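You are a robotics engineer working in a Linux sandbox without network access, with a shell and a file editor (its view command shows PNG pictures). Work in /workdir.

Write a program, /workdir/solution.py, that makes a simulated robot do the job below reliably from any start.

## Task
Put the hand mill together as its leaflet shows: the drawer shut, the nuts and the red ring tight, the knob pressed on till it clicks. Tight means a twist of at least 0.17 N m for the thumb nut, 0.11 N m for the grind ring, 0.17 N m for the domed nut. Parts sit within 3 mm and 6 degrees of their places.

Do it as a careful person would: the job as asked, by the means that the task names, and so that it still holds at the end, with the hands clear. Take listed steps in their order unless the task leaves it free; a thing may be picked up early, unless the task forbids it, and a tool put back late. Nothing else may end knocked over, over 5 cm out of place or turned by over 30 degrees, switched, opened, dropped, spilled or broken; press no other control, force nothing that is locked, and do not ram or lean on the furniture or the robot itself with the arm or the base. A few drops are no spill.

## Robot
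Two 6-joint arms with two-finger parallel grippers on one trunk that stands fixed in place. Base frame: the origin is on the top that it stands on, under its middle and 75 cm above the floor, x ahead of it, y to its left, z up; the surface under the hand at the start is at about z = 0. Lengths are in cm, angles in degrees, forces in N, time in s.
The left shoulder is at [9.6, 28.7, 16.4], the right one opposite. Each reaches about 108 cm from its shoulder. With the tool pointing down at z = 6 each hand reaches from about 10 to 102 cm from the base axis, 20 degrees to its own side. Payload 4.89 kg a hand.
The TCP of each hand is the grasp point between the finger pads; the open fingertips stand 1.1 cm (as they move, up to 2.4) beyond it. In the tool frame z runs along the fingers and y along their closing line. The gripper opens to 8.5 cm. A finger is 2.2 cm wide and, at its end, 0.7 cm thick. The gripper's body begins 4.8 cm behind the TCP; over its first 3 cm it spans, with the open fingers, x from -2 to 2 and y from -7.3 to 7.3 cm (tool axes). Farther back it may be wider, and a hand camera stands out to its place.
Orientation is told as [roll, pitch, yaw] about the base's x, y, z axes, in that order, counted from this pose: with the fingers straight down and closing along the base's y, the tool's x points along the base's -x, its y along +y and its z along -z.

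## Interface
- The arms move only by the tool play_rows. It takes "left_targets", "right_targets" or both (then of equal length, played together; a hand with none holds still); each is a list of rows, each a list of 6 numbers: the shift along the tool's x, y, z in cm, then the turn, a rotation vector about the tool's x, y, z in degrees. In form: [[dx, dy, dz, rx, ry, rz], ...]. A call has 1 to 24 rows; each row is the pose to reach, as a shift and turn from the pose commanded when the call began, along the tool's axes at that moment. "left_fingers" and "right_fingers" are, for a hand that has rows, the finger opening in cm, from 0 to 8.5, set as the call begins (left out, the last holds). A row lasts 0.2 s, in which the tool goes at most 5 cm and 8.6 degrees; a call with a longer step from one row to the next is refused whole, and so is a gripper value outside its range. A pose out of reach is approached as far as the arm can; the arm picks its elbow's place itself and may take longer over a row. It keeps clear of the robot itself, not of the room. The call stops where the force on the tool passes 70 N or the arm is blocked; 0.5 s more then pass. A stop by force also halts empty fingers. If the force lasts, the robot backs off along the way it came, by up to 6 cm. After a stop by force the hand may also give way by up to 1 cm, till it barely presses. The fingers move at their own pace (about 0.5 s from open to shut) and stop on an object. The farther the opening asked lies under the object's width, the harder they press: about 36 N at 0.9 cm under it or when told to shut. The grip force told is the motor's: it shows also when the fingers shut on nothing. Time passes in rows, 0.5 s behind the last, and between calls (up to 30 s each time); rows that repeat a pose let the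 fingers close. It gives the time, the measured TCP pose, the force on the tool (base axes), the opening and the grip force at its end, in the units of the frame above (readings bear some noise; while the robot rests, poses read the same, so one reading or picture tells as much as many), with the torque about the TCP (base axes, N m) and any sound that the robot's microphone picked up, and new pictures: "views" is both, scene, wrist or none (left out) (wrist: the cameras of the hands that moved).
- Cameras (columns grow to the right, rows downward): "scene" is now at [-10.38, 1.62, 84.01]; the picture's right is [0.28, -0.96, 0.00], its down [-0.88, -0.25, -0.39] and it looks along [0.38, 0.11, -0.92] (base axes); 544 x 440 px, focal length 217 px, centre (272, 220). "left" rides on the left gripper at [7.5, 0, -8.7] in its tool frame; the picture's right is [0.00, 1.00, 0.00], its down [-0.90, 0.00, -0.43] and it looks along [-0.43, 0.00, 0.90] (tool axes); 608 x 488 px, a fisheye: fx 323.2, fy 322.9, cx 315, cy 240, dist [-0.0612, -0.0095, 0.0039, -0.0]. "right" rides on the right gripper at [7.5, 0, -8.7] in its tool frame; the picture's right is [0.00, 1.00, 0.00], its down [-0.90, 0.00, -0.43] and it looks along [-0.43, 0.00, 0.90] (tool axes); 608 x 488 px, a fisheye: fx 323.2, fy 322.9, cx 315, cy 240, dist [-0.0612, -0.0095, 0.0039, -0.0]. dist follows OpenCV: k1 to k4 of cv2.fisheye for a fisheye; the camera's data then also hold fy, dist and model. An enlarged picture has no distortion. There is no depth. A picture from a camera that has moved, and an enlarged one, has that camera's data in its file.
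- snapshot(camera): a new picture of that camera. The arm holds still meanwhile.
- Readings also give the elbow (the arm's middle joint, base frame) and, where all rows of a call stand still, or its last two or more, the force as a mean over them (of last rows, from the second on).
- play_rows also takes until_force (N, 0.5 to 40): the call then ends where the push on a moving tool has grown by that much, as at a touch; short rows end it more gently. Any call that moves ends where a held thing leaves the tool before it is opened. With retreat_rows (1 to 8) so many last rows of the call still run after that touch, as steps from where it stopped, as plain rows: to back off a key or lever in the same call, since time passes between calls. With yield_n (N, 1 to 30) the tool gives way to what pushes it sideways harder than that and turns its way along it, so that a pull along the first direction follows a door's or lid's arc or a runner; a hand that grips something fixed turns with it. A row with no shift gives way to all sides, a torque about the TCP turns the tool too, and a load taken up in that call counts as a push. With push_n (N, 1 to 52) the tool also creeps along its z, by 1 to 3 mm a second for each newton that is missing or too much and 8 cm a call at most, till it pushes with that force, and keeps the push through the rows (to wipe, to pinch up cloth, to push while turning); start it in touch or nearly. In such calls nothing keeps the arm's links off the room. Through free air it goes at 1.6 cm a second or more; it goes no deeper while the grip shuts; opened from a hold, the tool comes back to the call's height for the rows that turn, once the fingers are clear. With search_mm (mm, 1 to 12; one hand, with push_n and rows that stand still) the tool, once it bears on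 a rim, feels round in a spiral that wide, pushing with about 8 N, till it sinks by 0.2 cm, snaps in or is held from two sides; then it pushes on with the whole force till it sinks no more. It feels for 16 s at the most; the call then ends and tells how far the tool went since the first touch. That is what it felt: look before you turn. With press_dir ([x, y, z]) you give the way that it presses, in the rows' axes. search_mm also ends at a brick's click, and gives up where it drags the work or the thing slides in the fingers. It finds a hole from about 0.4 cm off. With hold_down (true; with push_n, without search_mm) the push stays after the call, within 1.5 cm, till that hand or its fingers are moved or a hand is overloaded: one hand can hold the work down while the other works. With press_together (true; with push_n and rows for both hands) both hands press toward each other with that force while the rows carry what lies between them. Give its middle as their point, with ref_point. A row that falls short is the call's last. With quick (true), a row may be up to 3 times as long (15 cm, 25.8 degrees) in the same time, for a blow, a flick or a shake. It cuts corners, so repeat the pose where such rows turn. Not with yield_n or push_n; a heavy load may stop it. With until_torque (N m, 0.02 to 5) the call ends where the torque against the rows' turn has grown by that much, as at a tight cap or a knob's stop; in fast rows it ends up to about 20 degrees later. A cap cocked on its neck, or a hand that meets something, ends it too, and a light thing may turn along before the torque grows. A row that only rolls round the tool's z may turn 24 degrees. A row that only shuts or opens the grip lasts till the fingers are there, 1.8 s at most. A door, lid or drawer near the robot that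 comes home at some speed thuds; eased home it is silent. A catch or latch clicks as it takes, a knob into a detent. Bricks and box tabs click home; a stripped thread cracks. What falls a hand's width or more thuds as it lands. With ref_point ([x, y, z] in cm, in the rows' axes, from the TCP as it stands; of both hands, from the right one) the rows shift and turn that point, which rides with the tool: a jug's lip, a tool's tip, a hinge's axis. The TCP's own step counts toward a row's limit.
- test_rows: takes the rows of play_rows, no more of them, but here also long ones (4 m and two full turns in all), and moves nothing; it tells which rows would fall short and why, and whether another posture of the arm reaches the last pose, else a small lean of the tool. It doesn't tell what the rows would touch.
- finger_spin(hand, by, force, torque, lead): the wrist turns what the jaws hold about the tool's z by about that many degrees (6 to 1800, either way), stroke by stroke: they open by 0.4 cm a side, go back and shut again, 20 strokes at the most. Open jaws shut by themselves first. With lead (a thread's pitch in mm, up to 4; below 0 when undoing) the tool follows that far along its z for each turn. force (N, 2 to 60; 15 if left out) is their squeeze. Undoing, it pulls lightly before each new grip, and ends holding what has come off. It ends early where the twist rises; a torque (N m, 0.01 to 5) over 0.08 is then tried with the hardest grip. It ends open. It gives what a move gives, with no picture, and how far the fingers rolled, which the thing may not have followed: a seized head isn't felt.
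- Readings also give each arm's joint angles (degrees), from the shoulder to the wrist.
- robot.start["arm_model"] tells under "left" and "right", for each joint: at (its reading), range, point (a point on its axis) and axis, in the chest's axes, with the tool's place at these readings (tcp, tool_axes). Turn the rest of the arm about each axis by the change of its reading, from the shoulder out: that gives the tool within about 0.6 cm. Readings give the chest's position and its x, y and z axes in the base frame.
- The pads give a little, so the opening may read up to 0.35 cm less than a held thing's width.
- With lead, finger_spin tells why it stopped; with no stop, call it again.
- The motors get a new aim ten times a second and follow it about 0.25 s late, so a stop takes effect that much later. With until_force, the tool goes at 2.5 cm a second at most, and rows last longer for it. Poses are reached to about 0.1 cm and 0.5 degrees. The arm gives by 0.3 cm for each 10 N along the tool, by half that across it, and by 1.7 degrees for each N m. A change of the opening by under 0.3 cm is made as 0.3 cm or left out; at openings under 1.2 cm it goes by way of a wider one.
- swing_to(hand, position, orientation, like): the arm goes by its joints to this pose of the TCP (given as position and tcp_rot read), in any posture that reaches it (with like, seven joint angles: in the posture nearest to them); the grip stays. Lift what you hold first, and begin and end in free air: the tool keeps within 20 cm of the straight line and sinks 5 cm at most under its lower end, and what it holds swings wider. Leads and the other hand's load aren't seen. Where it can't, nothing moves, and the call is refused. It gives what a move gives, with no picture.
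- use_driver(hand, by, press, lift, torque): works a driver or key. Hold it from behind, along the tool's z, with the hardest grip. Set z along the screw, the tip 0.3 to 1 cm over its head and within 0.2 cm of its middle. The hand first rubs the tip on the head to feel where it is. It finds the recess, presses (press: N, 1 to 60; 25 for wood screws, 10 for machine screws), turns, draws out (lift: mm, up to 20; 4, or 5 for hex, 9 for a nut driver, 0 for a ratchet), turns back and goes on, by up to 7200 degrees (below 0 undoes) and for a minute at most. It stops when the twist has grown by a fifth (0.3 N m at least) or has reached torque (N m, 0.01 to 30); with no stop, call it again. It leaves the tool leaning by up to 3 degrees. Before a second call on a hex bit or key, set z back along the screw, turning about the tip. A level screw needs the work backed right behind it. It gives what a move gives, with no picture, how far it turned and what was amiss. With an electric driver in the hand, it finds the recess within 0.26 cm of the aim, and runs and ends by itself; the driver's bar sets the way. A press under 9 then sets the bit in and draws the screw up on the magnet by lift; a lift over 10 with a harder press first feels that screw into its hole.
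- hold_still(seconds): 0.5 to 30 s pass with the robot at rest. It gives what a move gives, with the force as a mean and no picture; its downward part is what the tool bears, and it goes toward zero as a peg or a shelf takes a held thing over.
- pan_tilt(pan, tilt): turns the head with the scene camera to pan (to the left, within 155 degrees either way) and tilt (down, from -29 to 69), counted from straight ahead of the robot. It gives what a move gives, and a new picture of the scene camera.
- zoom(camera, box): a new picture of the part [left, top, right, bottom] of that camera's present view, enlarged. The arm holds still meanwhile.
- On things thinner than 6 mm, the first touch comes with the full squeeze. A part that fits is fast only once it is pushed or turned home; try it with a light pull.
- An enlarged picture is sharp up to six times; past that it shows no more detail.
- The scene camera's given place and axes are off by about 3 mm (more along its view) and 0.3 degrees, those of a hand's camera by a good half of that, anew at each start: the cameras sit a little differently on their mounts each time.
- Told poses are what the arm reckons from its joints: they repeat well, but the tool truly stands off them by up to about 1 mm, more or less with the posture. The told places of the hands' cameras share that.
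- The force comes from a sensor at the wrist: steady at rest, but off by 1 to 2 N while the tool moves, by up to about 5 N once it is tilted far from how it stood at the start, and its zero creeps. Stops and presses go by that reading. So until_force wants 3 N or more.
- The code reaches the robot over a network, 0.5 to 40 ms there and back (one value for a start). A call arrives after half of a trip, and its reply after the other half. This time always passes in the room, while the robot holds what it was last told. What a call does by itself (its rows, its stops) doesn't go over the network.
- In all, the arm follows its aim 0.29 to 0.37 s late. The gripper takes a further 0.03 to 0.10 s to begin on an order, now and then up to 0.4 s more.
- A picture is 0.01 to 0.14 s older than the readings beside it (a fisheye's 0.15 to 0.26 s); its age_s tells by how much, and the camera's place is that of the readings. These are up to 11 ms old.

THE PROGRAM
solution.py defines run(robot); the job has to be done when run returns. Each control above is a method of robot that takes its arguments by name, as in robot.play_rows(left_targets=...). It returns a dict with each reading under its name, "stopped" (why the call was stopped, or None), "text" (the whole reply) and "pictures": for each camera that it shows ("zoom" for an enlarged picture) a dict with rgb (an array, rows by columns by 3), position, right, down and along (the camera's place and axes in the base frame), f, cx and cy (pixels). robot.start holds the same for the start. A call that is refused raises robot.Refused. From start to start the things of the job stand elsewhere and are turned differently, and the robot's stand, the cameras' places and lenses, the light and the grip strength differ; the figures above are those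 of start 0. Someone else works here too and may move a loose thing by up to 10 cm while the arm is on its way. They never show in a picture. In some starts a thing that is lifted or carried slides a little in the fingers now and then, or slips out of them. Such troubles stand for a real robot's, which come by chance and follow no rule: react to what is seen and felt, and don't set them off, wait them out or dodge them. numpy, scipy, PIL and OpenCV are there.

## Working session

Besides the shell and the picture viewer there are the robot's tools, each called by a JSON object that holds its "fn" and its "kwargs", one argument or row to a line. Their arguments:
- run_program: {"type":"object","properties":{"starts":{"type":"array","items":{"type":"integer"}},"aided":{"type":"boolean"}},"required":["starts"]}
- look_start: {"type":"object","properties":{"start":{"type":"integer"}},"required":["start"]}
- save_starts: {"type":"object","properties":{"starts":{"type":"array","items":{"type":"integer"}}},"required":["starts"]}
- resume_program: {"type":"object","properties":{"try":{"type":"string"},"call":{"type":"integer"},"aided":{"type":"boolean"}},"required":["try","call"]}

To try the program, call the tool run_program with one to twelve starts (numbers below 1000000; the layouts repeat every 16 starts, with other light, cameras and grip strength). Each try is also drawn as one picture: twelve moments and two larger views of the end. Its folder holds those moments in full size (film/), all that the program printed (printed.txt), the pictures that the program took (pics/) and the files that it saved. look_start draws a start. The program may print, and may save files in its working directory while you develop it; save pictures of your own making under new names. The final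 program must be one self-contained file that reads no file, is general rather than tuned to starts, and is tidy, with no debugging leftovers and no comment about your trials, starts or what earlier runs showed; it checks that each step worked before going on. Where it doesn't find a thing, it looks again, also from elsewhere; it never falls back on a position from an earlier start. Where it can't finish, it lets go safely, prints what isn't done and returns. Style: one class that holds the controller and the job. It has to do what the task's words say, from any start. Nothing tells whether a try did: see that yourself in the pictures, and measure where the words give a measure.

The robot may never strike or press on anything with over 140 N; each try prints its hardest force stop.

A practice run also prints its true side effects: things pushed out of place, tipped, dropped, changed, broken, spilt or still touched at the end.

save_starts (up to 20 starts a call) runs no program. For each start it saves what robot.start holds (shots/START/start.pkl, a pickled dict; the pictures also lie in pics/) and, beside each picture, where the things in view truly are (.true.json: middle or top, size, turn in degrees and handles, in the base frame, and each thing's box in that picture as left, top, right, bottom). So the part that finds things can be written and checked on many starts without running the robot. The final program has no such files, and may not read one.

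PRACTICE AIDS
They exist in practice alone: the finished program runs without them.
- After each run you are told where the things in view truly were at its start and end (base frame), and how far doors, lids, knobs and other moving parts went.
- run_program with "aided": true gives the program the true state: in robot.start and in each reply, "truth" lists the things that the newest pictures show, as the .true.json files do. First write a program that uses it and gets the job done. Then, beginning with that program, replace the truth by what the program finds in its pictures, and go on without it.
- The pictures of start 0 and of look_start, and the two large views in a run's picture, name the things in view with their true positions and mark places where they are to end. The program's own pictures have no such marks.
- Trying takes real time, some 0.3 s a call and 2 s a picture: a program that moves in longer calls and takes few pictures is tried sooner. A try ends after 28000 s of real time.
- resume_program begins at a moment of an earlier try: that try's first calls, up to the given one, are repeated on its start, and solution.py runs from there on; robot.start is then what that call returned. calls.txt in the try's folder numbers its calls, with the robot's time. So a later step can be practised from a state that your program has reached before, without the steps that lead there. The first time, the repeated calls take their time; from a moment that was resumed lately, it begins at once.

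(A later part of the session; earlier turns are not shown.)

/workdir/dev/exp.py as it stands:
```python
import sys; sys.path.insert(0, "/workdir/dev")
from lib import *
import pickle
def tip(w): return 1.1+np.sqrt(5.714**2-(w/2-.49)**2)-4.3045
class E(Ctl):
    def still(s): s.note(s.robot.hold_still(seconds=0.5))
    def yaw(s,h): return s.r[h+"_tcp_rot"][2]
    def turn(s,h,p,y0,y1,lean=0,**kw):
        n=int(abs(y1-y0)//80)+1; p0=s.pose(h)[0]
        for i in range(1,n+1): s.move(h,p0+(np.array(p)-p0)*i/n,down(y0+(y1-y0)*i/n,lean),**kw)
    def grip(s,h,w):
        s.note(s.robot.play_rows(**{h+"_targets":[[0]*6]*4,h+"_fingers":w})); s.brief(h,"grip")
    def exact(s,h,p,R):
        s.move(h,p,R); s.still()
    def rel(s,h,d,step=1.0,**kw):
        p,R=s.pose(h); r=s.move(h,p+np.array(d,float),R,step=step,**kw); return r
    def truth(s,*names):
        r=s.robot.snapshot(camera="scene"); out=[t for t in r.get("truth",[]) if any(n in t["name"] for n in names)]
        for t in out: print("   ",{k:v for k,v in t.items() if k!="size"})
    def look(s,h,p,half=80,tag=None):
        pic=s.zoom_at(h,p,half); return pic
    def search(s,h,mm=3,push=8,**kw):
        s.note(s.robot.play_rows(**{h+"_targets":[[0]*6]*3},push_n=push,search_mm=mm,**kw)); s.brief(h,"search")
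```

View /workdir/runs/061_start2008/film.png

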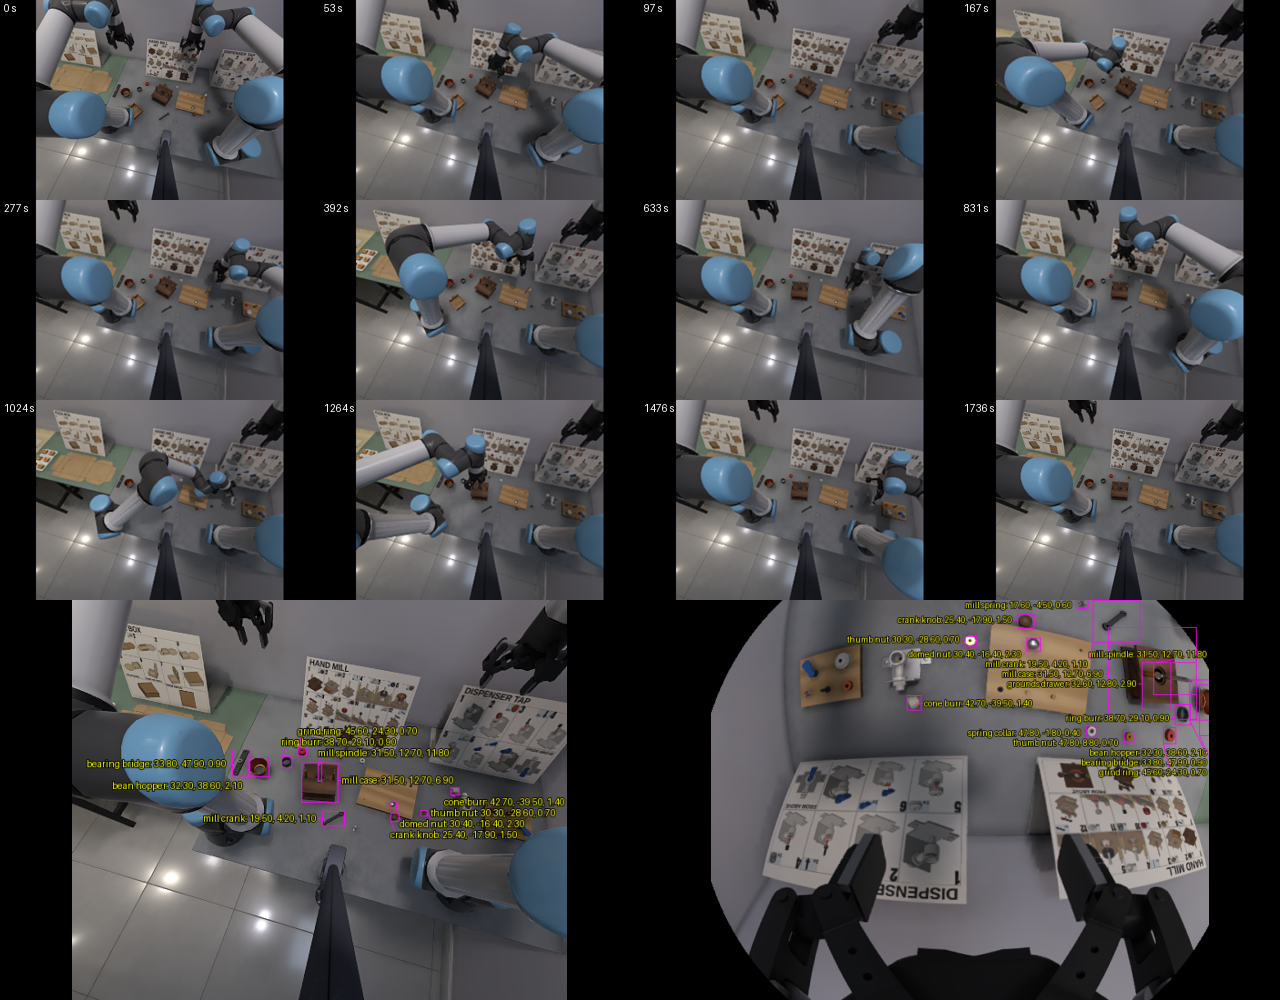

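View /workdir/runs/061_start2013/film.png

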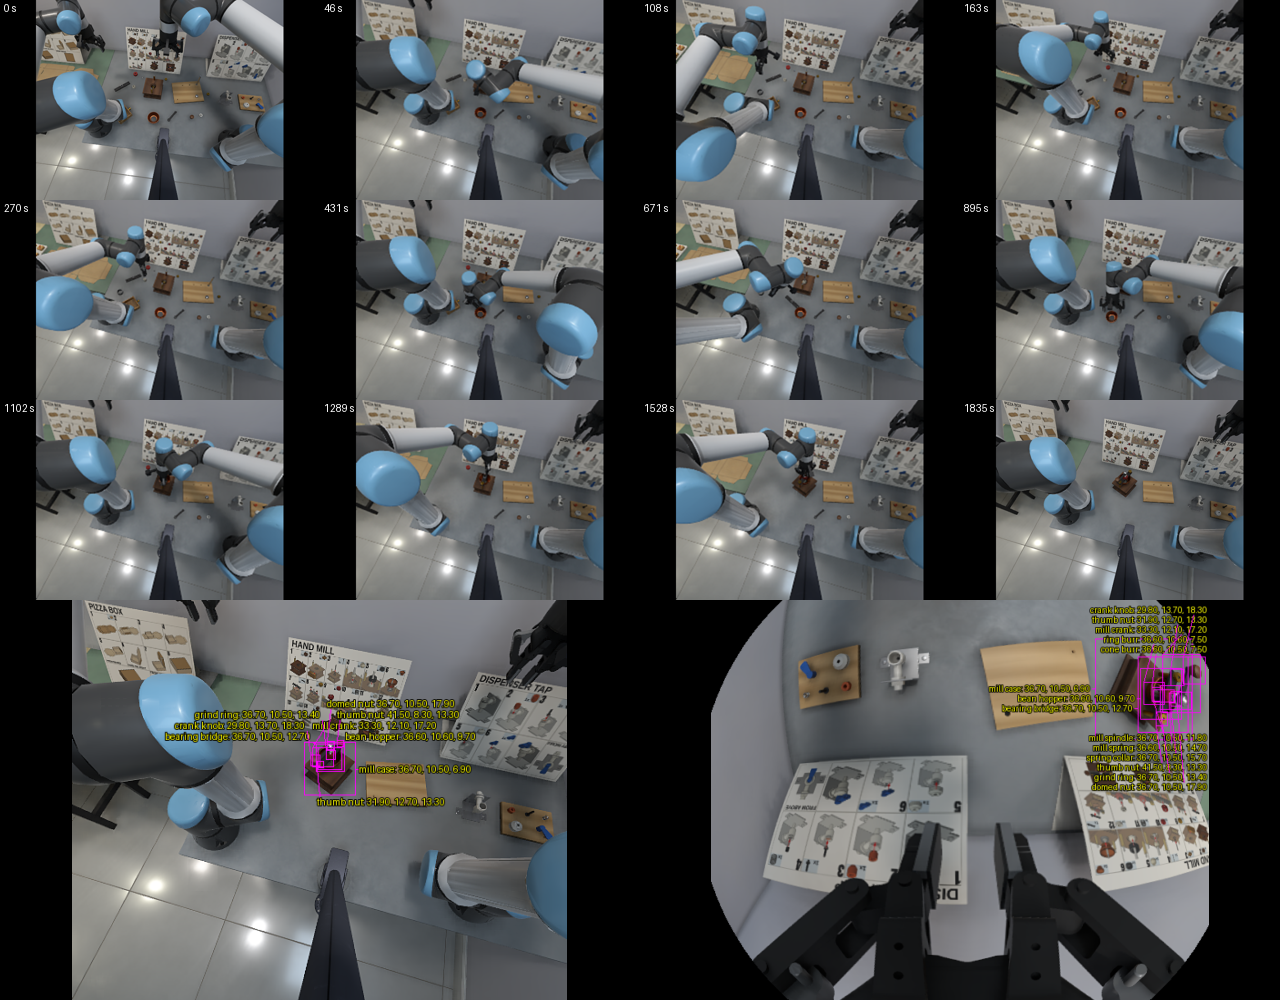

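```bash
cd /workdir; ls runs/061_start2008 runs/061_start2008/pics | head -20; ls runs/061_start2008/pics | wc -l; wc -l runs/061_start2008/calls.txt; head -30 runs/061_start2008/calls.txt | cut -c1-200; wc -l src/*; cat dev/build.sh
```

```text
runs/061_start2008:
calls.txt
film
film.png
pics
printed.txt
solution.py

runs/061_start2008/pics:
000_left.json
000_left.png
000_right.json
000_right.png
000_scene.json
000_scene.png
003_scene.json
003_scene.png
004_left.json
004_left.png
005_right.json
496
701 runs/061_start2008/calls.txt
1 1.5 s play_rows
2 4.6 s play_rows
3 5.6 s pan_tilt
4 5.7 s snapshot
5 5.7 s snapshot
6 13.6 s play_rows
7 14.4 s play_rows
8 14.4 s zoom
9 17.7 s play_rows
10 17.7 s zoom
11 21.0 s play_rows
12 21.0 s zoom
13 24.3 s play_rows
14 24.4 s zoom
15 26.9 s play_rows
16 26.9 s zoom
17 34.7 s play_rows
18 40.2 s play_rows
19 40.2 s zoom
20 43.4 s play_rows
21 43.4 s zoom
22 46.7 s play_rows
23 46.7 s zoom
24 50.0 s play_rows
25 50.0 s zoom
26 53.3 s play_rows
27 53.4 s zoom
28 60.9 s play_rows
29 65.3 s play_rows
30 65.3 s zoom
   257 src/00_head.py
   131 src/03_arm.py
   217 src/05_things.py
   196 src/10_robot.py
   248 src/20_fit.py
   225 src/25_find.py
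   158 src/30_survey.py
   215 src/40_grip.py
   238 src/50_mount.py
   220 src/55_screw.py
   152 src/60_job.py
  2257 total
#!/bin/bash
# dev/build.sh exp.py : development build with the given run script
cd /workdir; cat src/[0-8]*.py dev/tail.py $1 > solution.py; python -c "import ast;ast.parse(open('solution.py').read())"
```

```bash
cd /workdir; cat src/40_grip.py
```

```text
    # ---------------------------------------------------------------- taking hold
    def station(self, hand, poses, width, opening, obstacles, others, limit):
        """The best of these tool poses to come straight down to, and its cost, if that is under the limit.
        The open hand has to clear the obstacles, and the fingers should not shut on the others."""
        joints = joints_for(hand, poses)
        costs = np.nan_to_num(strain(joints) + np.abs(joints[:, 5] - self.joints(hand)[5]) / 900, nan=np.inf)
        order = [k for k in np.argsort(costs) if costs[k] < limit]
        shut = frame((0, 0, fingertip(width) - fingertip(opening)))
        best, arm = None, self.parked[OTHER[hand]].balls
        rooms = self.room(hand, joints_for(hand, poses[order] @ shut), opening, obstacles, None, arm)
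        for k, room in zip(order, rooms):
            if room > 0.11 and costs[k] < limit:
                above = [shifted(poses[k], up * Z) for up in (0.6, 1.3, 2.2, 3.5, 5, 6.5, 8, 10, 12.5)]
                room = self.room(hand, joints_for(hand, above), opening, obstacles, None, arm).min()
                beside = self.room(hand, joints[[k]], width, others)[0]
                cost = costs[k] + 4 * max(0.45 - room, 0) + 10 * max(0.1 - beside, 0)
                if room > 0.11 and cost < limit:
                    best, limit = poses[k], cost
        return best, np.inf if best is None else limit

    def plan(self, thing, goals, steepest=180, hands=HANDS, worst=MAKESHIFT):
        """A grip that serves both to take the thing and to set it down at one of the goals, or None."""
        starts, options = thing.pose @ likenesses(thing.kind), []
        for grip in grips_of(thing.kind):
            if abs(grip.lean) <= steepest and grip.cost < worst:
                ends = [(poses @ grip.pose) for poses in (starts, goals)]
                ends = [poses[poses[:, 2, 2] < (-0.45 if grip.cost < MAKESHIFT else -0.05)] for poses in ends]
                ends = [poses[(placed(poses, gripper_balls(round(grip.width, 1))[::3]) @ [0, 0, 1, -1]).min(1) > 0.1]
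                        for poses in ends]
                if all(len(poses) for poses in ends):
                    slant = sum(angle(poses[:, :3, 2], -Z).min() for poses in ends)
                    options.append((grip.cost + slant / 70 + self.whim(), grip, ends))
        obstacles = self.obstacles(), self.obstacles([thing.name])
        distaste = {hand: crossing(hand, thing.pose[:3, 3]) + 2 * self.whim() for hand in hands}
        best, lowest = None, np.inf
        for least, grip, ends in sorted(options, key=lambda option: option[0]):
            for hand, play in itertools.product(hands, (1.5, 0.7)):
                cost, found = least + (play < 1) * 0.7 + distaste[hand], {}
                openings = min(grip.width + play, 8.5), min(grip.width + 0.7, 8.5)
                for end in (0, 1) if len(starts) < len(goals) else (1, 0):
                    if cost < lowest:
                        found[end], more = self.station(hand, ends[end], grip.width, openings[end], obstacles[end],
                                                        obstacles[1], lowest - cost)
                        cost += more
                if cost < lowest:
                    best, lowest = Record(hand=hand, grip=grip, take=found[0], put=found[1], opening=openings[0]), cost
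            if least > lowest - 0.4:
                break
        return best

    def take(self, thing, plan):
        """Picks the thing up after a last look at it."""
        hand, grip = plan.hand, plan.grip
        self.park(OTHER[hand])
        self.travel(hand, shifted(plan.take, 6.5 * Z), plan.opening)
        view = self.picture(hand, carry(thing.pose, thing.form.corners))
        give = (0.3, 0.3, 0.02, 0.1, 0.1, 0 if thing.kind in BANDS else 2)
        pose, share = self.fit(thing.form, thing.pose, [view], give, (0.3, 0.15, 0.08, 0.06), self.screens(thing.name))
        self.trace("last look", thing, [view], pose, share)
        goal, thing.pose = pose @ inverse(thing.pose) @ plan.take, pose
        trouble = "is not where it was"
        if share > 0.25:
            self.glide(hand, shifted(goal, (min(thing.form.size, 2.0) + 1.0) * Z), 2.0)
            trouble = "was met too early"
            if not (self.glide(hand, goal, 0.4, until_force=9) and gap(self.tool(hand), goal)[0] > 0.25):
                self.set_fingers(hand, 0)
                off = abs(self.opening(hand) - grip.width + 0.05)
                trouble = "was missed" if off > min(0.35, grip.width / 2) else None
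        if trouble:
            self.forget(thing)
            raise RuntimeError(f"the {thing.name} {trouble}")
        thing.grip, thing.pinch, thing.width = inverse(grip.pose), grip.point, self.opening(hand)
        thing.home = goal @ thing.grip
        thing.grip[:3, 3] += (carry(inverse(self.tool(hand)) @ goal, carry(thing.grip, grip.point))
                              - carry(thing.grip, grip.point)) * [1, 0, 1]
        self.load[hand], thing.fitted = thing, False
        self.lift(hand)

    def lift(self, hand):
        """Takes what the hand has gripped straight up, as far as there is room."""
        thing = self.load[hand]
        heights = (1.5, 2.7) if thing.name == "case" else (1.5, 2.7, 4, 5.2, 6.5)
        shaft = [shifted(self.aim[hand], up * Z) for up in heights]
        room = self.room(hand, joints_for(hand, shaft, slack=4), thing.width, self.obstacles(), self.carried(hand),
                         self.body(OTHER[hand]))
        top = shaft[np.cumprod(room > min(room[0], 0.3) - 0.1).sum() - 1]
        self.way_out[hand] = top[:3, 3]
        if self.play(hand, [*line(self.aim[hand], shaft[0], 0.5), *line(shaft[0], top, 1.5), top]):
            raise RuntimeError(f"the {thing.name} did not come up")
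        self.check_hold(hand)

    def holds(self, hand):
        return self.load[hand] is not None and self.opening(hand) > self.load[hand].width / 2

    def check_hold(self, hand):
        """Looks how the thing sits in the fingers."""
        thing = self.load[hand]
        view = self.picture(hand, carry(self.tool(hand) @ thing.grip, thing.form.corners))
        pose, share = self.fit_load(thing, view)
        self.trace("in hand", thing, [view], pose, share, view.tool @ thing.grip, view.tool)
        least = 0.5 if thing.kind in ("drawer", "bridge", "crank") else 0.2
        if share < least or self.opening(hand) < thing.width - 0.3:
            raise RuntimeError(f"the {thing.name} has slipped")
        thing.grip = inverse(view.tool) @ pose

    def fit_load(self, thing, view):
        """The pose of a held thing, which may have slid or swung between the pads, and the share of its edges seen."""
        form, start, axes, large = thing.form, view.tool @ thing.grip, view.tool[:3, :3], thing.form.size > 3
        give = (0.2, 0.02, 0.05, 0.1, 3 if large else 0.3, 0 if thing.kind in BANDS else 0.5)
        if thing.kind in ("case", "drawer"):
            give = (0.2, 0.1, 0.1, 3, 3, 2)
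        pose, share = self.fit(form, start, [view], give, (0.3, 0.2, 0.1, 0.06, 0.05), (), axes, thing.pinch)
        swings = range(-14, 15, 2) if large else [0]
        poses = [turned(start, swing * axes[:, 1], carry(start, thing.pinch)) for swing in swings]
        slides = grid_round((0, 0), (0.6, 0.4 * large), 0.08) @ axes.T[[0, 2, 1]]
        rough, = self.likeliest(form, poses, [view], (), 0.03, slides)
        slid = self.fit(form, rough, [view], give, (0.1, 0.06, 0.05), (), axes, thing.pinch)
        return slid if slid[1] > share + 0.1 else (pose, share)

    def let_go(self, hand, play=0.7):
        thing = self.load[hand]
        thing.pose, thing.grip, self.load[hand] = self.tool(hand) @ thing.grip, None, None
        self.set_fingers(hand, self.opening(hand) + play)

    def lower(self, hand, goal):
        """Takes the held part down through the goal till it meets something. Returns how far it stays above it."""
        thing = self.load[hand]
        for force in (4, 5, 6):
            self.glide(hand, shifted(goal, -0.9 * Z) @ inverse(thing.grip), 0.2, until_force=force)
            self.call("hold_still", seconds=0.5)
            if not self.holds(hand):
                raise RuntimeError(f"the {thing.name} has slipped")
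            left = (self.tool(hand) @ thing.grip)[2, 3] - goal[2, 3]
            self.brief(hand, f"lowered {thing.name} {left:.2f}")
            if left < 0.2:
                break
        return left

    def set_down(self, hand, pose):
        """Sets the hand's load on the table at about this pose, lets go and draws back, out of its way if it tips."""
        self.travel(hand, shifted(pose, 1.5 * Z) @ inverse(self.load[hand].grip))
        self.lower(hand, pose)
        self.let_go(hand)
        if 30 < tilt_of(pose) < 80:
            self.nudge(hand, -4 * self.aim[hand][:3, 2], 1.0)
        self.nudge(hand, 6 * Z, 1.5)
        self.way_out[hand] = None

    # ---------------------------------------------------------------- setting parts aside
    def standing(self, without):
        """The ground plan of the mast and of all else that stands on the table, as points."""
        points = np.vstack([self.obstacles(without).data, MAST[0, :3] + 6 * heading(np.arange(0, 360, 15))])
        return np.unique((points[points[:, 2] < 15] * [1, 1, 0] / 0.7).round(), axis=0) * 0.7

    def work_places(self, step):
        """Points of the table within easy reach, clear of the arms' shoulders."""
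        places = grid_round((self.foot() - 18, self.things["board"].pose[1, 3] + 18), (18, 32), step)
        return places[(np.linalg.norm(places[:, None, :2] - BASES[:, :2], axis=-1).min(1) > 30) & (places[:, 0] > 15)]

    def free_places(self, thing, count):
        """Five handy places for a part, spread over so many of the best."""
        places = self.work_places(2.0)
        free = np.minimum(cKDTree(self.standing([thing.name])).query(places)[0], bay_gaps(self.bay, places).min(0))
        costs = (np.linalg.norm(places - thing.pose[:3, 3], axis=1) / 12 + np.abs(places[:, 0] - 35) / 8
                 - 2 * np.minimum(free - thing.form.size, 4))
        return thinned(places[np.argsort(costs)[:count]], 5)[0]

    def plan_aside(self, thing):
        """A plan that sets a part upright on a free, handy place. As a step toward that it may lay the part
        on its side, or just carry it there as it lies."""
        tilted = tilt_of(thing.pose) > 5
        places = self.free_places(thing, 25 if tilted else 12)

        def goals(tilts, places=places, yaws=range(0, 360, 20)):
            return np.array([resting(thing.kind, *way) for way in itertools.product(tilts, yaws, places)])

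        def righting(thing):
            axes = [Y] if thing.kind in BANDS else [X, -X, Y, -Y]
            tilts = (91.8,) if thing.kind == "spindle" else (0, 20) if thing.kind in BANDS else (0, 20, 45, 62)
            plans = (self.plan(thing, goals(np.unique(np.multiply(tilt, axes), axis=0)), worst=np.inf)
                     for tilt in (tilts if tilted else tilts[:1]))
            return next(filter(None, plans), None)
        if (plan := righting(thing)) or not tilted:
            return plan
        if thing.kind in BANDS and tilt_of(thing.pose) > 70:
            for place, yaw in itertools.product(places, range(0, 360, 45)):
                side = goals([90 * Y], [place], [yaw])
                if (plan := self.plan(thing, side)) and righting(new_thing(thing.name, side[0])):
                    return plan
        tilt = tilt_of(thing.pose) * Y if thing.kind in BANDS else turn_of(thing.pose)
        return self.plan(thing, goals([tilt]), worst=np.inf)

    def shift(self, thing, plan):
        """Carries a thing to another place on the table, and sees how it has come to stand."""
        self.say("shift", thing.name, plan.hand, plan.grip.lean, show(plan.take), show(plan.put))
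        self.take(thing, plan)
        self.set_down(plan.hand, plan.put @ inverse(plan.grip.pose))
        if thing.name == "case":
            self.find_mill(plan.hand, self.aim[plan.hand], carry(thing.pose, DECK * Z))
        else:
            self.forget(thing)
            self.find(thing.name, [thing.pose])

    def ready(self, name, planner):
        """The part, and the planner's plan for it. A part that lies tilted or awkwardly is first set aside."""
        for _ in range(5):
            thing = self.located(name)
            if plan := planner(thing):
                return thing, plan
            if not (plan := self.plan_aside(thing)):
                self.forget(thing)
                raise RuntimeError(f"there is no way to take the {name}")
            self.shift(thing, plan)
        raise RuntimeError(f"there is no way to bring the {name} to the mill")
```

```bash
cd /workdir; cat src/10_robot.py src/05_things.py
```

```text
class MillBuilder:
    """The controller of both arms, and the job."""

    def __init__(self, robot):
        self.robot, self.now = robot, robot.start
        self.aim = {hand: self.tool(hand) for hand in HANDS}
        self.load = dict.fromkeys(HANDS)
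        self.mount = {camera: np.eye(4) for camera in (*HANDS, "scene")}
        self.grey = {camera: np.full(3, 105.0) for camera in self.mount}
        self.lens = {camera: self.view_of(camera, shot) for camera, shot in robot.start["pictures"].items()}
        self.parked = {hand: drawn_back(hand, min(self.joints(hand)[0], 0)) for hand in HANDS}
        self.way_out, self.stops = dict.fromkeys(HANDS), {hand: [] for hand in HANDS}
        self.things, self.last_seen = {}, {}
        self.walls, self.right_edge = np.zeros((0, 3)), np.inf
        self.bay, self.crank_yaw, self.heard = None, 0, ""
        self.failures, self.random = 0, np.random.default_rng(0)

    def whim(self, count=None):
        """Random costs that grow once a step has failed twice, so that the next try goes another way."""
        return self.random.uniform(0, 0.7 * max(self.failures - 1, 0), count)

    # ---------------------------------------------------------------- readings and plain moves
    def call(self, control, **arguments):
        reply = getattr(self.robot, control)(**arguments)
        self.heard += "".join(row for row in reply["text"].splitlines() if row.startswith("heard"))
        if "left_position" in reply:
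            self.now = reply
        return reply

    def tool(self, hand):
        turn = Rotation.from_euler("xyz", self.now[hand + "_tcp_rot"], degrees=True).as_matrix()
        return frame(self.now[hand + "_position"], turn * [-1, 1, -1])

    def joints(self, hand):
        return np.delete(self.now[hand + "_joint angles"], 2)

    def opening(self, hand):
        return float(np.clip(self.now[hand + "_opening"], 0, 8.5))

    def force(self, hand):
        return np.array(self.now[hand + "_ft_force"])

    def play(self, hand, poses, fingers=None, **options):
        """Takes the tool through the poses. Returns why it stopped early, or None."""
        if fingers is not None:
            options[hand + "_fingers"] = float(np.clip(fingers, 0, 8.5))
        for first in range(0, len(poses), 24):
            steps = inverse(self.aim[hand]) @ np.array(poses[first:first + 24])
            rows = [[*map(float, step[:3, 3]), *map(float, turn_of(step))] for step in steps]
            stopped = self.call("play_rows", **{hand + "_targets": rows}, **options)["stopped"]
            goal, there = self.aim[hand] @ steps[-1], self.tool(hand)
            arrived = not stopped and "push_n" not in options and np.less(gap(goal, there), (0.5, 2)).all()
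            self.aim[hand] = between(there, goal, 0.7) if arrived else there
            if stopped:
                return stopped
        return None

    def glide(self, hand, goal, step=4.0, **options):
        return self.play(hand, [*line(self.aim[hand], goal, step), goal], **options)

    def nudge(self, hand, by, step=4.0, **options):
        return self.glide(hand, shifted(self.aim[hand], by), step, **options)

    def set_fingers(self, hand, opening):
        self.play(hand, [self.aim[hand]] * 3, opening)

    # ---------------------------------------------------------------- keeping clear
    def body(self, hand):
        """The balls of an arm as it stands."""
        gripper = placed(self.tool(hand), gripper_balls(round(self.opening(hand), 1)))
        return np.vstack([gripper, arm_at(hand, self.joints(hand))[1]])

    def obstacles(self, without=()):
        clouds = [carry(thing.pose, thing.form.cloud) for name, thing in self.things.items()
                  if name not in without and thing.grip is None]
        return cKDTree(np.vstack([self.walls, *clouds]), balanced_tree=False, compact_nodes=False)

    def room(self, hand, joints, opening, obstacles, load=None, other=None):
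        """How much room the hand, its arm and its load have at these joint angles, 2.5 cm at the most."""
        room, valid = np.full(len(joints), -9.0), np.isfinite(joints).all(-1)
        if not valid.any():
            return room
        poses, arm = arm_at(hand, joints[valid])
        gripper = gripper_balls(round(opening, 1))
        gripper = gripper + np.outer(0.05 * np.maximum(-gripper[:, 2] - 2, 0), [0, 0, 0, 1])
        small, large = placed(poses, gripper[gripper[:, 3] < 1.3]), placed(poses, gripper[gripper[:, 3] >= 1.3])
        held, rooms = [] if load is None else [placed(poses, load)], [np.full(len(poses), 2.5)]
        for balls in (small, large, *held, arm + ARM_BERTH):
            near = obstacles.query(balls[..., :3], distance_upper_bound=balls[..., 3].max() + 2.5)[0]
            rooms.append((np.minimum(near, balls[..., 2]) - balls[..., 3]).min(1))
        hand_balls = np.concatenate([small[:, ::5], large[:, ::2], *held], 1)
        moving = np.concatenate([hand_balls, arm[:, SHOULDER_BALLS:]], 1)
        beside = BASES if other is None else np.vstack([BASES, other[other[:, 3] > 0.5][::2]])
        rooms += [apart(moving, MAST) + 1.0, apart(moving, beside) - 2.4, apart(hand_balls, arm[:, :UPPER_BALLS]) - 2.2]
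        room[valid] = np.min(rooms, 0)
        return room

    def carried(self, hand):
        """The balls of what the hand holds, in the tool's axes."""
        thing = self.load[hand]
        return None if thing is None else placed(thing.grip, load_balls(thing.kind))

    def over_mill(self, hand, poses):
        """How much, from 0 to 1, the hand's load hangs over the mill, where a fall would do most harm."""
        if self.load[hand] is None:
            return 0.0
        return 1 - ramp(np.linalg.norm((poses - self.things["case"].pose)[..., :2, 3], axis=-1), 5, 11)

    @staticmethod
    def shaft(hand, pose, room_on):
        """Joint angles, each with its room, that lead straight up from the pose, or aside from what hangs over it."""
        def step_to(steps, least):
            way = joints_for(hand, [shifted(pose, step) for step in steps], slack=4)
            room = room_on(way)
            return room.max() > least and (steps[room.argmax()], way[room.argmax()], room.max())
        stops, found = [], step_to([0 * Z], -8)
        while found and len(stops) < 21:
            pose, stops = shifted(pose, found[0]), [*stops, found[1:]]
            found = (step_to([1.5 * Z], min(stops[0][1], 0.15) - 0.12)
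                     or step_to(1.2 * heading(np.arange(0, 360, 45)), stops[-1][1] + 0.1))
        return stops

    def route(self, hand, goal, opening):
        """Joint angles that lead to the goal: straight up, across, straight down. None if no way is clear."""
        obstacles, other, load = self.obstacles(), self.body(OTHER[hand]), self.carried(hand)
        marks = np.array([[0, 0, 0, 0], [7, 0, -9, 0], [0, 6, -6, 0]])

        def room_on(way):
            return self.room(hand, way, opening, obstacles, load, other)

        def allowed(way, ends, growth):
            """The room to ask for on the way: what there is at its ends, and more with the distance from them."""
            places = placed(arm_at(hand, np.vstack([way, *(end[0] for end in ends)]))[0], marks)
            return np.min([room - 0.1 + growth * np.linalg.norm(places[:-2] - place, axis=-1).max(1)
                           for (_, room), place in zip(ends, places[-2:])], 0)
        shafts = [self.shaft(hand, pose, room_on) for pose in (self.aim[hand], goal)]
        stops = [{min(k, len(shaft) - 1) for k in (0, 2, 5, 9, 14, 20) if shaft} for shaft in shafts]
        bends = np.vstack([np.zeros(6), np.outer((1, 2), (8, -14, 6, -8, 0, 0)),
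                           np.random.default_rng(0).normal((-5, -10, -5, 0, 0, 0), (18, 12, 15, 15, 10, 25), (30, 6))])
        options = []
        for i, j, k in itertools.product(*stops, range(len(bends))):
            first, last = shafts[0][i][0], shafts[1][j][0]
            middle = (first + last) / 2 + bends[k]
            if np.less(JOINT_RANGE[0], middle).all() and np.less(middle, JOINT_RANGE[1]).all():
                length = np.abs([first - middle, last - middle]).max(1).sum()
                options.append((2 * (i + j + k) + length, i, j, middle))
        best, lowest = None, np.inf
        for tried, (cost, i, j, middle) in enumerate(sorted(options, key=lambda option: option[0])):
            if cost >= lowest or (best is not None and tried > 60):
                break
            tops = shafts[0][i], shafts[1][j]
            way = np.vstack([np.linspace(a, b, int(np.abs(a - b).max() / 2.5) + 2)
                             for a, b in itertools.pairwise([tops[0][0], middle, tops[1][0]])])
            least = np.minimum(allowed(way, tops, 0.15), 0.8)
            if (room_on(way[2::5]) > least[2::5]).all() and ((room := room_on(way)) > least).all():
                cost += 40 * max((np.minimum(allowed(way, (shafts[0][0], shafts[1][0]), 0.1), 2.5) - room).max(), 0)
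                cost += 8 * np.sum(self.over_mill(hand, arm_at(hand, way)[0]))
                if cost < lowest:
                    rise, fall = ([joints for joints, _ in shaft[:k + 1]] for shaft, k in zip(shafts, (i, j)))
                    best, lowest = np.vstack([rise, way, fall[::-1]]), cost
        return best

    def travel(self, hand, goal, fingers=None, needed=True):
        """Goes to the goal through free air. Unless it is needed, it may return False for want of a way."""
        way = self.route(hand, goal, max(fingers or 0, self.opening(hand)))
        if way is None:
            if needed:
                raise RuntimeError(f"the {hand} hand has no clear way")
            return False
        poses, rows = arm_at(hand, way)[0], [self.aim[hand]]
        for pose, following in itertools.pairwise(poses):
            if np.greater(gap(rows[-1], following), (4.5, 7)).any():
                rows += list(line(rows[-1], pose, 4.5))
        rows += [*line(rows[-1], goal, 2.5), goal]
        self.way_out[hand] = None
        self.stops[hand].append(rows[0])
        stopped = self.play(hand, rows[1:], fingers)
        if stopped or np.greater(gap(self.tool(hand), goal), (1, 4)).any():
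            raise RuntimeError(f"the {hand} hand did not arrive: {stopped}")
        self.way_out[hand] = goal[:3, 3]
        return True

    def back_out(self, hand):
        """Goes straight back to where the hand's last travel ended."""
        if self.way_out[hand] is not None:
            self.nudge(hand, self.way_out[hand] - self.aim[hand][:3, 3], 1.2)

    def is_parked(self, hand):
        return gap(self.tool(hand), self.parked[hand].pose)[0] < 3

    def park(self, hand):
        """Draws the hand back. If no way leads there, it first returns to the stops that it came by."""
        stops = self.stops[hand][-4:]
        while not (self.is_parked(hand) or self.travel(hand, self.parked[hand].pose, needed=not stops)):
            self.travel(hand, stops.pop(), needed=False)

# ------------------------------------------------------------------ the things
# Each part's origin is the middle of its underside. The case opens toward its -y, its posts stand on its x axis.
POST, CRANK_ARM, BOARD_TOP = 5.3, 7.5, 1.4
FLOOR, BUSHING, DECK, POST_TOP, POST_TIP, SPINDLE_TIP = 0.98, 6.4, 7.2, 11.8, 13.72, 18.2
TOPS = {"board": BOARD_TOP, "case": DECK}
SPINDLE_STAND = frame((8.0, 5.5, 0.4))
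SHAPES = {
    "case": shape(
        block("walnut", (-6.4, 6.4), (-6.4, 6.4), (0, FLOOR)),
        block("walnut", (-5.4, -4.63), (-5.4, 5.4), (FLOOR, 6.2)),
        block("walnut", (4.63, 5.4), (-5.4, 5.4), (FLOOR, 6.2)),
        block("walnut", (-4.63, 4.63), (4.63, 5.4), (FLOOR, 6.2)),
        block("walnut", (-4.63, 4.63), (-5.4, -4.63), (4.9, 6.2)),
        block("walnut", (-6.4, 6.4), (-6.4, 6.4), (6.2, DECK), [(0, 0, 2.24)]),
        *(lathe("brass", [(DECK, 0.6), (POST_TOP, 0.6)], at=(x, 0, 0)) for x in (-POST, POST)),
        *(lathe("steel", [(POST_TOP, 0.29), (13.6, 0.29), (POST_TIP, 0.2)], at=(x, 0, 0)) for x in (-POST, POST))),
    "drawer": seamless(shape(
        block("beech", (-4.13, 4.13), (-4.27, 4.5), (0, 0.42)),
        block("beech", (-4.51, -4.13), (-4.27, 4.85), (0, 3.42)),
        block("beech", (4.13, 4.51), (-4.27, 4.85), (0, 3.42)),
        block("beech", (-4.13, 4.13), (4.5, 4.85), (0, 3.42)),
        block("beech", (-4.51, 4.51), (-4.85, -4.27), (0, 3.78)),
        lathe("brass", [(4.85, 0.24), (5.9, 0.24)], at=(0, 0, 2.02), turn=90 * X),
        lathe("brass", [(5.9, 0.79), (6.65, 0.79)], at=(0, 0, 2.02), turn=90 * X))),
    "spindle": shape(
        lathe("steel", [(0, 0.42), (0.1, 0.5), (1.0, 0.5)]),
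        lathe("steel", [(1.0, 0.8), (1.2, 0.8)]),
        lathe("steel", [(1.2, 0.5), (10.9, 0.5)]),
        block("steel", (-0.35, 0.35), (-0.35, 0.35), (10.9, 11.6)),
        lathe("steel", [(11.6, 0.29), (12.65, 0.29), (12.8, 0.2)])),
    "cone": shape(lathe("ivory", [(0, 1.37), (0.86, 1.29), (1.8, 0.86)], (0.62, 0.53))),
    "burr": shape(lathe("black", [(0, 2.08), (1.8, 2.08)], (1.585, 1.69))),
    "hopper": shape(
        lathe("copper", [(0, 2.45), (1.0, 2.45)], (2.15, 0)),
        lathe("copper", [(1.0, 2.4), (3.2, 3.88), (4.2, 3.88)], (0, 3.7))),
    "bridge": shape(
        block("black", (-6.3, 6.3), (-1.2, 1.2), (0, 0.79), [(-POST, 0, 0.355), (POST, 0, 0.355), (0, 0, 0.53)]),
        lathe("steel", [(0.79, 0.825), (1.8, 0.825)], (0, 0.53))),
    "nut": shape(
        lathe("brass", [(0, 0.7), (0.42, 0.7)], (0.39, 0)),
        lathe("brass", [(0.42, 1.06), (1.4, 1.06)], (0, 0.33))),
    "ring": shape(lathe("red", [(0, 1.675), (1.4, 1.675)], (1.01, 0.55))),
    "spring": shape(lathe("steel", [(0, 0.71), (1.1, 0.71)], (0.57, 0.57))),
    "collar": shape(lathe("white", [(0, 1.1), (0.82, 1.1)], (0.55, 0.55))),
    "crank": shape(
        lathe("black", [(0, 1.0), (0.78, 1.0)]),
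        block("black", (0.8, 7.0), (-0.58, 0.58), (0, 0.78)),
        lathe("black", [(0, 0.8), (0.78, 0.8)], at=(CRANK_ARM, 0, 0)),
        lathe("steel", [(0.78, 0.3), (2.1, 0.3), (2.2, 0.22)], at=(CRANK_ARM, 0, 0)),
        block("black", (-0.374, 0.374), (-0.374, 0.374), (0, 0.78))),
    "dome": shape(
        lathe("steel", [(0, 0.7), (0.47, 0.7)], (0.39, 0)),
        lathe("steel", [(0.47, 1.17), (1.32, 1.17), (1.55, 0.75), (1.7, 0.25)])),
    "knob": shape(lathe("walnut", [(0, 0.9), (1.5, 1.32), (2.45, 1.36), (2.8, 0.9), (3.0, 0.3)], (0.38, 0))),
    "board": shape(
        block("beech", (-10.75, 10.75), (-8.5, 8.5), (0, BOARD_TOP)),
        *(lathe("beech", [(BOARD_TOP, r), (2.1, r)], at=(x, y, 0))
          for x, y, r in ((-2.7, 5.5, 0.45), (2.7, 5.5, 0.42), (-8.05, -6.0, 0.28)))),
    "leaflet": shape(block("paper", (-15.25, 15.25), (-21, 21), (0, 0.1))),
}
# Where the fingers hold a round part: the height, and the width there.
BANDS = {"spindle": (9.3, 1.0), "cone": (0.45, 2.75), "burr": (0.9, 4.2), "hopper": (3.7, 7.8), "nut": (0.9, 2.2),
         "ring": (0.7, 3.4), "spring": (0.6, 1.5), "collar": (0.42, 2.2), "dome": (0.9, 2.35), "knob": (2.0, 2.75)}
# The parts in the leaflet's order: where each sits along the case's x, the height of its seat, how far above
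# the seat it may come to rest when it is put on, and the height of the tip or hole that it has to find.
PLACES = {"spindle": (0, 5.4, 0, BUSHING), "cone": (0, 6.6, 0.5, SPINDLE_TIP), "burr": (0, 6.6, 0.1, SPINDLE_TIP),
          "hopper": (0, 7.6, 0, SPINDLE_TIP), "bridge": (0, POST_TOP, 0, SPINDLE_TIP),
          "first nut": (POST, 12.6, 0.6, POST_TIP), "second nut": (-POST, 12.6, 0.6, POST_TIP),
          "ring": (0, 12.7, 0.4, SPINDLE_TIP), "spring": (0, 14.1, 0, SPINDLE_TIP),
          "collar": (0, 15.25, 0, SPINDLE_TIP), "crank": (0, 16.25, 0.05, SPINDLE_TIP),
          "dome": (0, 17.0, 0.6, SPINDLE_TIP), "knob": (CRANK_ARM, 17.0, 0, 18.4)}
DRAWER_SHUT = frame((0, -0.28, FLOOR))
# The pitch of each thread, and the twist in N m that counts as tight.
THREADS = {"nut": (0.1, 0.17), "ring": (0.15, 0.11), "dome": (0.1, 0.17)}
MAKESHIFT = 2.0
REVERSIBLE = ("spring", "collar")
# The parts in the order of search, the most striking first, with the agreement of edges to be expected of each.
CLARITY = {"spindle": 0.5, "drawer": 1.6, "hopper": 1.5, "ring": 1.0, "bridge": 0.9, "crank": 0.7, "burr": 1.3,
           "knob": 0.55, "first nut": 0.7, "second nut": 0.7, "collar": 1.2, "cone": 0.9, "dome": 0.55, "spring": 0.75}

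# Colours against the table's: the logs of red / green, green / blue and brightness, then how much each varies.
PAINTS = {"walnut": (0.35, 0.27, -0.7, 0.09, 0.1, 0.6), "beech": (0.25, 0.4, -0.1, 0.08, 0.1, 0.5),
          "brass": (0.26, 0.9, -0.3, 0.14, 0.3, 0.8), "red": (0.9, 0.06, -0.4, 0.28, 0.16, 0.7),
          "copper": (0.55, 0.42, -0.7, 0.18, 0.22, 1.0), "paper": (0.03, 0.05, 0.7, 0.09, 0.1, 0.35),
          "ivory": (0.04, 0.08, 0.2, 0.08, 0.09, 0.5), "white": (0.02, 0.03, 0.45, 0.08, 0.08, 0.5),
          "steel": (0.02, 0.03, 0.1, 0.14, 0.18, 0.7), "black": (0.02, 0, -1.1, 0.12, 0.12, 0.55)}


@functools.cache
def sides_of(kind):
    """The tilts, other than upright and upside down, at which a round part rests on a side of its outline."""
    corners = SHAPES[kind].corners
    outline = ConvexHull(corners[np.abs(corners[:, 1]) < 1e-6][:, [0, 2]])
    return {round(angle(-row[:2], (0, 1))) for row in outline.equations} - {0, 180}


@functools.cache
def tilts_of(kind):
    """The ways a thing may lie, as rotation vectors, the usual one first. A round part may also lean on something."""
    if kind in BANDS and kind != "spindle":
        leans = [tilt for tilt in (20, 40, 62, 140) if all(abs(tilt - side) > 9 for side in sides_of(kind))]
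        return [(tilt, 0, 0) for tilt in (0, 180, *sides_of(kind), *leans) if tilt <= 90 or kind not in REVERSIBLE]
    tilts = {"leaflet": [-60 * Y], "spindle": [91.8 * X], "bridge": np.outer((0, 92, 175), X),
             "crank": [0 * X, 90 * X, -90 * X, 180 * unit([1, 0, 0.09])]}
    return [tuple(tilt) for tilt in tilts.get(kind, [0 * X])]


def resting(kind, tilt, yaw=0, place=(0, 0, 0)):
    """The pose with this tilt and yaw in which a thing lies on the place."""
    form, pose = SHAPES[kind], frame(turn=yaw * Z) @ frame(turn=tilt)
    return shifted(pose, np.subtract(place, [*carry(pose, form.middle)[:2], carry(pose, form.corners)[:, 2].min()]))


@functools.cache
def probes_of(kind, tilt=None):
    """Where to test colours: points of the skin with their normals and paints, then points just round the thing.
    Without a tilt they serve for any way that it may lie."""
    form, pose, random = SHAPES[kind], resting(kind, tilt or 0 * Z), np.random.default_rng(0)
    points, normals = carry(pose, form.skin[:, :3]), form.skin[:, 3:6] @ pose[:3, :3].T
    weights = form.skin[:, 6] * (distance(form, pose, points + 0.05 * normals) > 0)
    weights *= normals[:, 2] > (-0.7 if tilt else -2)
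    for paint in set(form.paints):
        weights[form.paints == paint] /= weights[form.paints == paint].sum() ** 0.3 + 1e-9
    picks = random.choice(len(points), 70, p=weights / weights.sum())
    cloud, away, axes = carry(pose, form.cloud), min(0.9 + 0.06 * form.size, 1.5), slice(2 if tilt else 3)
    halo = random.choice(cloud, 4000)
    ways = heading(random.uniform(0, 360, 4000)) if tilt else unit(random.normal(size=(4000, 3)))
    outer = np.argsort(-cKDTree(cloud[:, axes]).query((halo + away * ways)[:, axes])[0])[:40 if tilt else 60]
    halo, ways = (halo + away * ways)[outer], np.tile(Z, (len(outer), 1)) if tilt else ways[outer]
    paints = [list(PAINTS).index(paint) for paint in [*form.paints[picks], *form.paints[[0] * len(halo)]]]
    return Record(points=carry(inverse(pose), np.vstack([points[picks], halo])),
                  normals=np.vstack([normals[picks], ways]) @ pose[:3, :3],
                  paints=np.array(paints), on=np.arange(len(paints)) < len(picks))


def bay_gaps(poses, points):
    """For each pose of the case: how far each point is from the case, and from the drawer's lane before it."""
    x, y, _ = np.moveaxis((points - poses[..., None, :3, 3]) @ poses[..., :3, :3], -1, 0)
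    return np.array([np.maximum(abs(x), abs(y)) - 6.4, np.maximum(abs(x) - 4.5, abs(y + 12.5) - 6.1)])


def kind_of(name):
    return name.split()[-1]


def new_thing(name, pose):
    """grip: its pose in the tool's axes while it is held; fitted: whether it sits on the mill."""
    return Record(name=name, kind=kind_of(name), form=SHAPES[kind_of(name)], pose=pose, grip=None, fitted=False)


def tilt_of(pose):
    return angle(pose[:3, 2], Z)


def tidied(kind, pose):
    """The same pose of a round part, with its x axis level and, if it is alike at both ends, its z axis upward."""
    if kind not in BANDS:
        return pose
    axis, middle = pose[:3, 2] * (-1 if kind in REVERSIBLE and pose[2, 2] < 0 else 1), SHAPES[kind].middle
    across = unit(np.cross(Z, axis) + 1e-9 * X)
    return frame(carry(pose, middle), np.column_stack([across, np.cross(axis, across), axis])) @ frame(-middle)


@functools.cache
def load_balls(kind):
    points, radius = thinned(SHAPES[kind].cloud, 70 if SHAPES[kind].size > 3 else 30)
    return np.column_stack([points, np.full(len(points), radius / 2)])


def likenesses(kind):
    """The turns that leave a part as it was."""
    turns = [frame(turn=yaw * Z) for yaw in range(0, 360, 15 if kind in BANDS else 180 if kind == "bridge" else 360)]
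    return np.array(turns)


def pinches_of(kind):
    """Where a part may be pinched: the point between the pads, the turns of the hand there, the width, and a cost.
    Pinches that cost MAKESHIFT or more only serve to set the part aside."""
    along, across, round_about = (np.outer(yaws, Z) for yaws in ((0, 180), (90, 270), range(0, 360, 30)))
    if kind == "spindle":
        return [(z * Z, along[:1], 1.0, cost) for z, cost in ((9.3, 0), (6.5, 0), (4.3, MAKESHIFT), (2.4, MAKESHIFT))]
    if kind in BANDS:
        (height, width), middle = BANDS[kind], SHAPES[kind].middle
        return [(height * Z, along[:1], width, 0), (middle, [90 * X, -90 * X], 2 * middle[2], MAKESHIFT + 1)]
    if kind == "case":
        return [((x, 0, 10.2), across, 1.18, 0) for x in (-POST, POST)]
    if kind == "drawer":
        return [((-4.32, -2.8, 2.8), across, 0.38, 0), ((4.32, -2.8, 2.8), across, 0.38, 0),
                ((0, 4.68, 2.8), along, 0.35, MAKESHIFT), ((0, -4.56, 2.8), along, 0.58, MAKESHIFT),
                ((0, -6.3, 2.02), across, 1.58, MAKESHIFT + 1)]
    if kind == "bridge":
        return [*(((x, 0, 0.4), along, 2.4, 0.1 * abs(x)) for x in (0, 2.9, -2.9)),
                *(((x, 0, 0.4), along, 2.4, MAKESHIFT) for x in (4.8, -4.8)),
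                (1.2 * Z, round_about, 1.75, MAKESHIFT + 1.5)]
    return [*(((x, 0, 0.4), along, 1.16, 0.1 * (x - 2.6)) for x in (2.6, 4.0, 5.2)),
            *(((x, 0, z), round_about, width, MAKESHIFT)
              for x, z, width in ((0, 0.4, 2.0), (CRANK_ARM, 0.4, 1.6), (CRANK_ARM, 1.6, 0.6)))]


@functools.cache
def grips_of(kind):
    """The ways to hold a part: each pinch with the tool leant, set deeper or set aside, and what that costs."""
    grips = []
    for (point, turns, width, cost), lean, depth, aside in itertools.product(
            pinches_of(kind), range(-180, 180, 15), (1.3, 0.9, 0.65, 0.45, 0.2, 0.05), (0, -0.55, 0.55)):
        steep = abs(lean) > 45 and (kind not in BANDS or cost > MAKESHIFT)
        if aside and not lean % 180 or steep and depth not in (0.9, 0.45):
            continue
        for turn in turns:
            pose = frame(point, turn) @ hand_pose(0 * Z, 0, lean) @ frame((-aside, 0, depth - fingertip(width)))
            balls = placed(pose, gripper_balls(round(width, 1)))
            if kind in BANDS or (distance(SHAPES[kind], np.eye(4), balls[:, :3]) > balls[:, 3] - 0.12).all():
                more = (1.3 - depth) + abs(aside) / 2 + MAKESHIFT * steep
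                grips.append(Record(point=np.array(point), width=width, lean=lean, pose=pose, cost=cost + more))
    return grips
```

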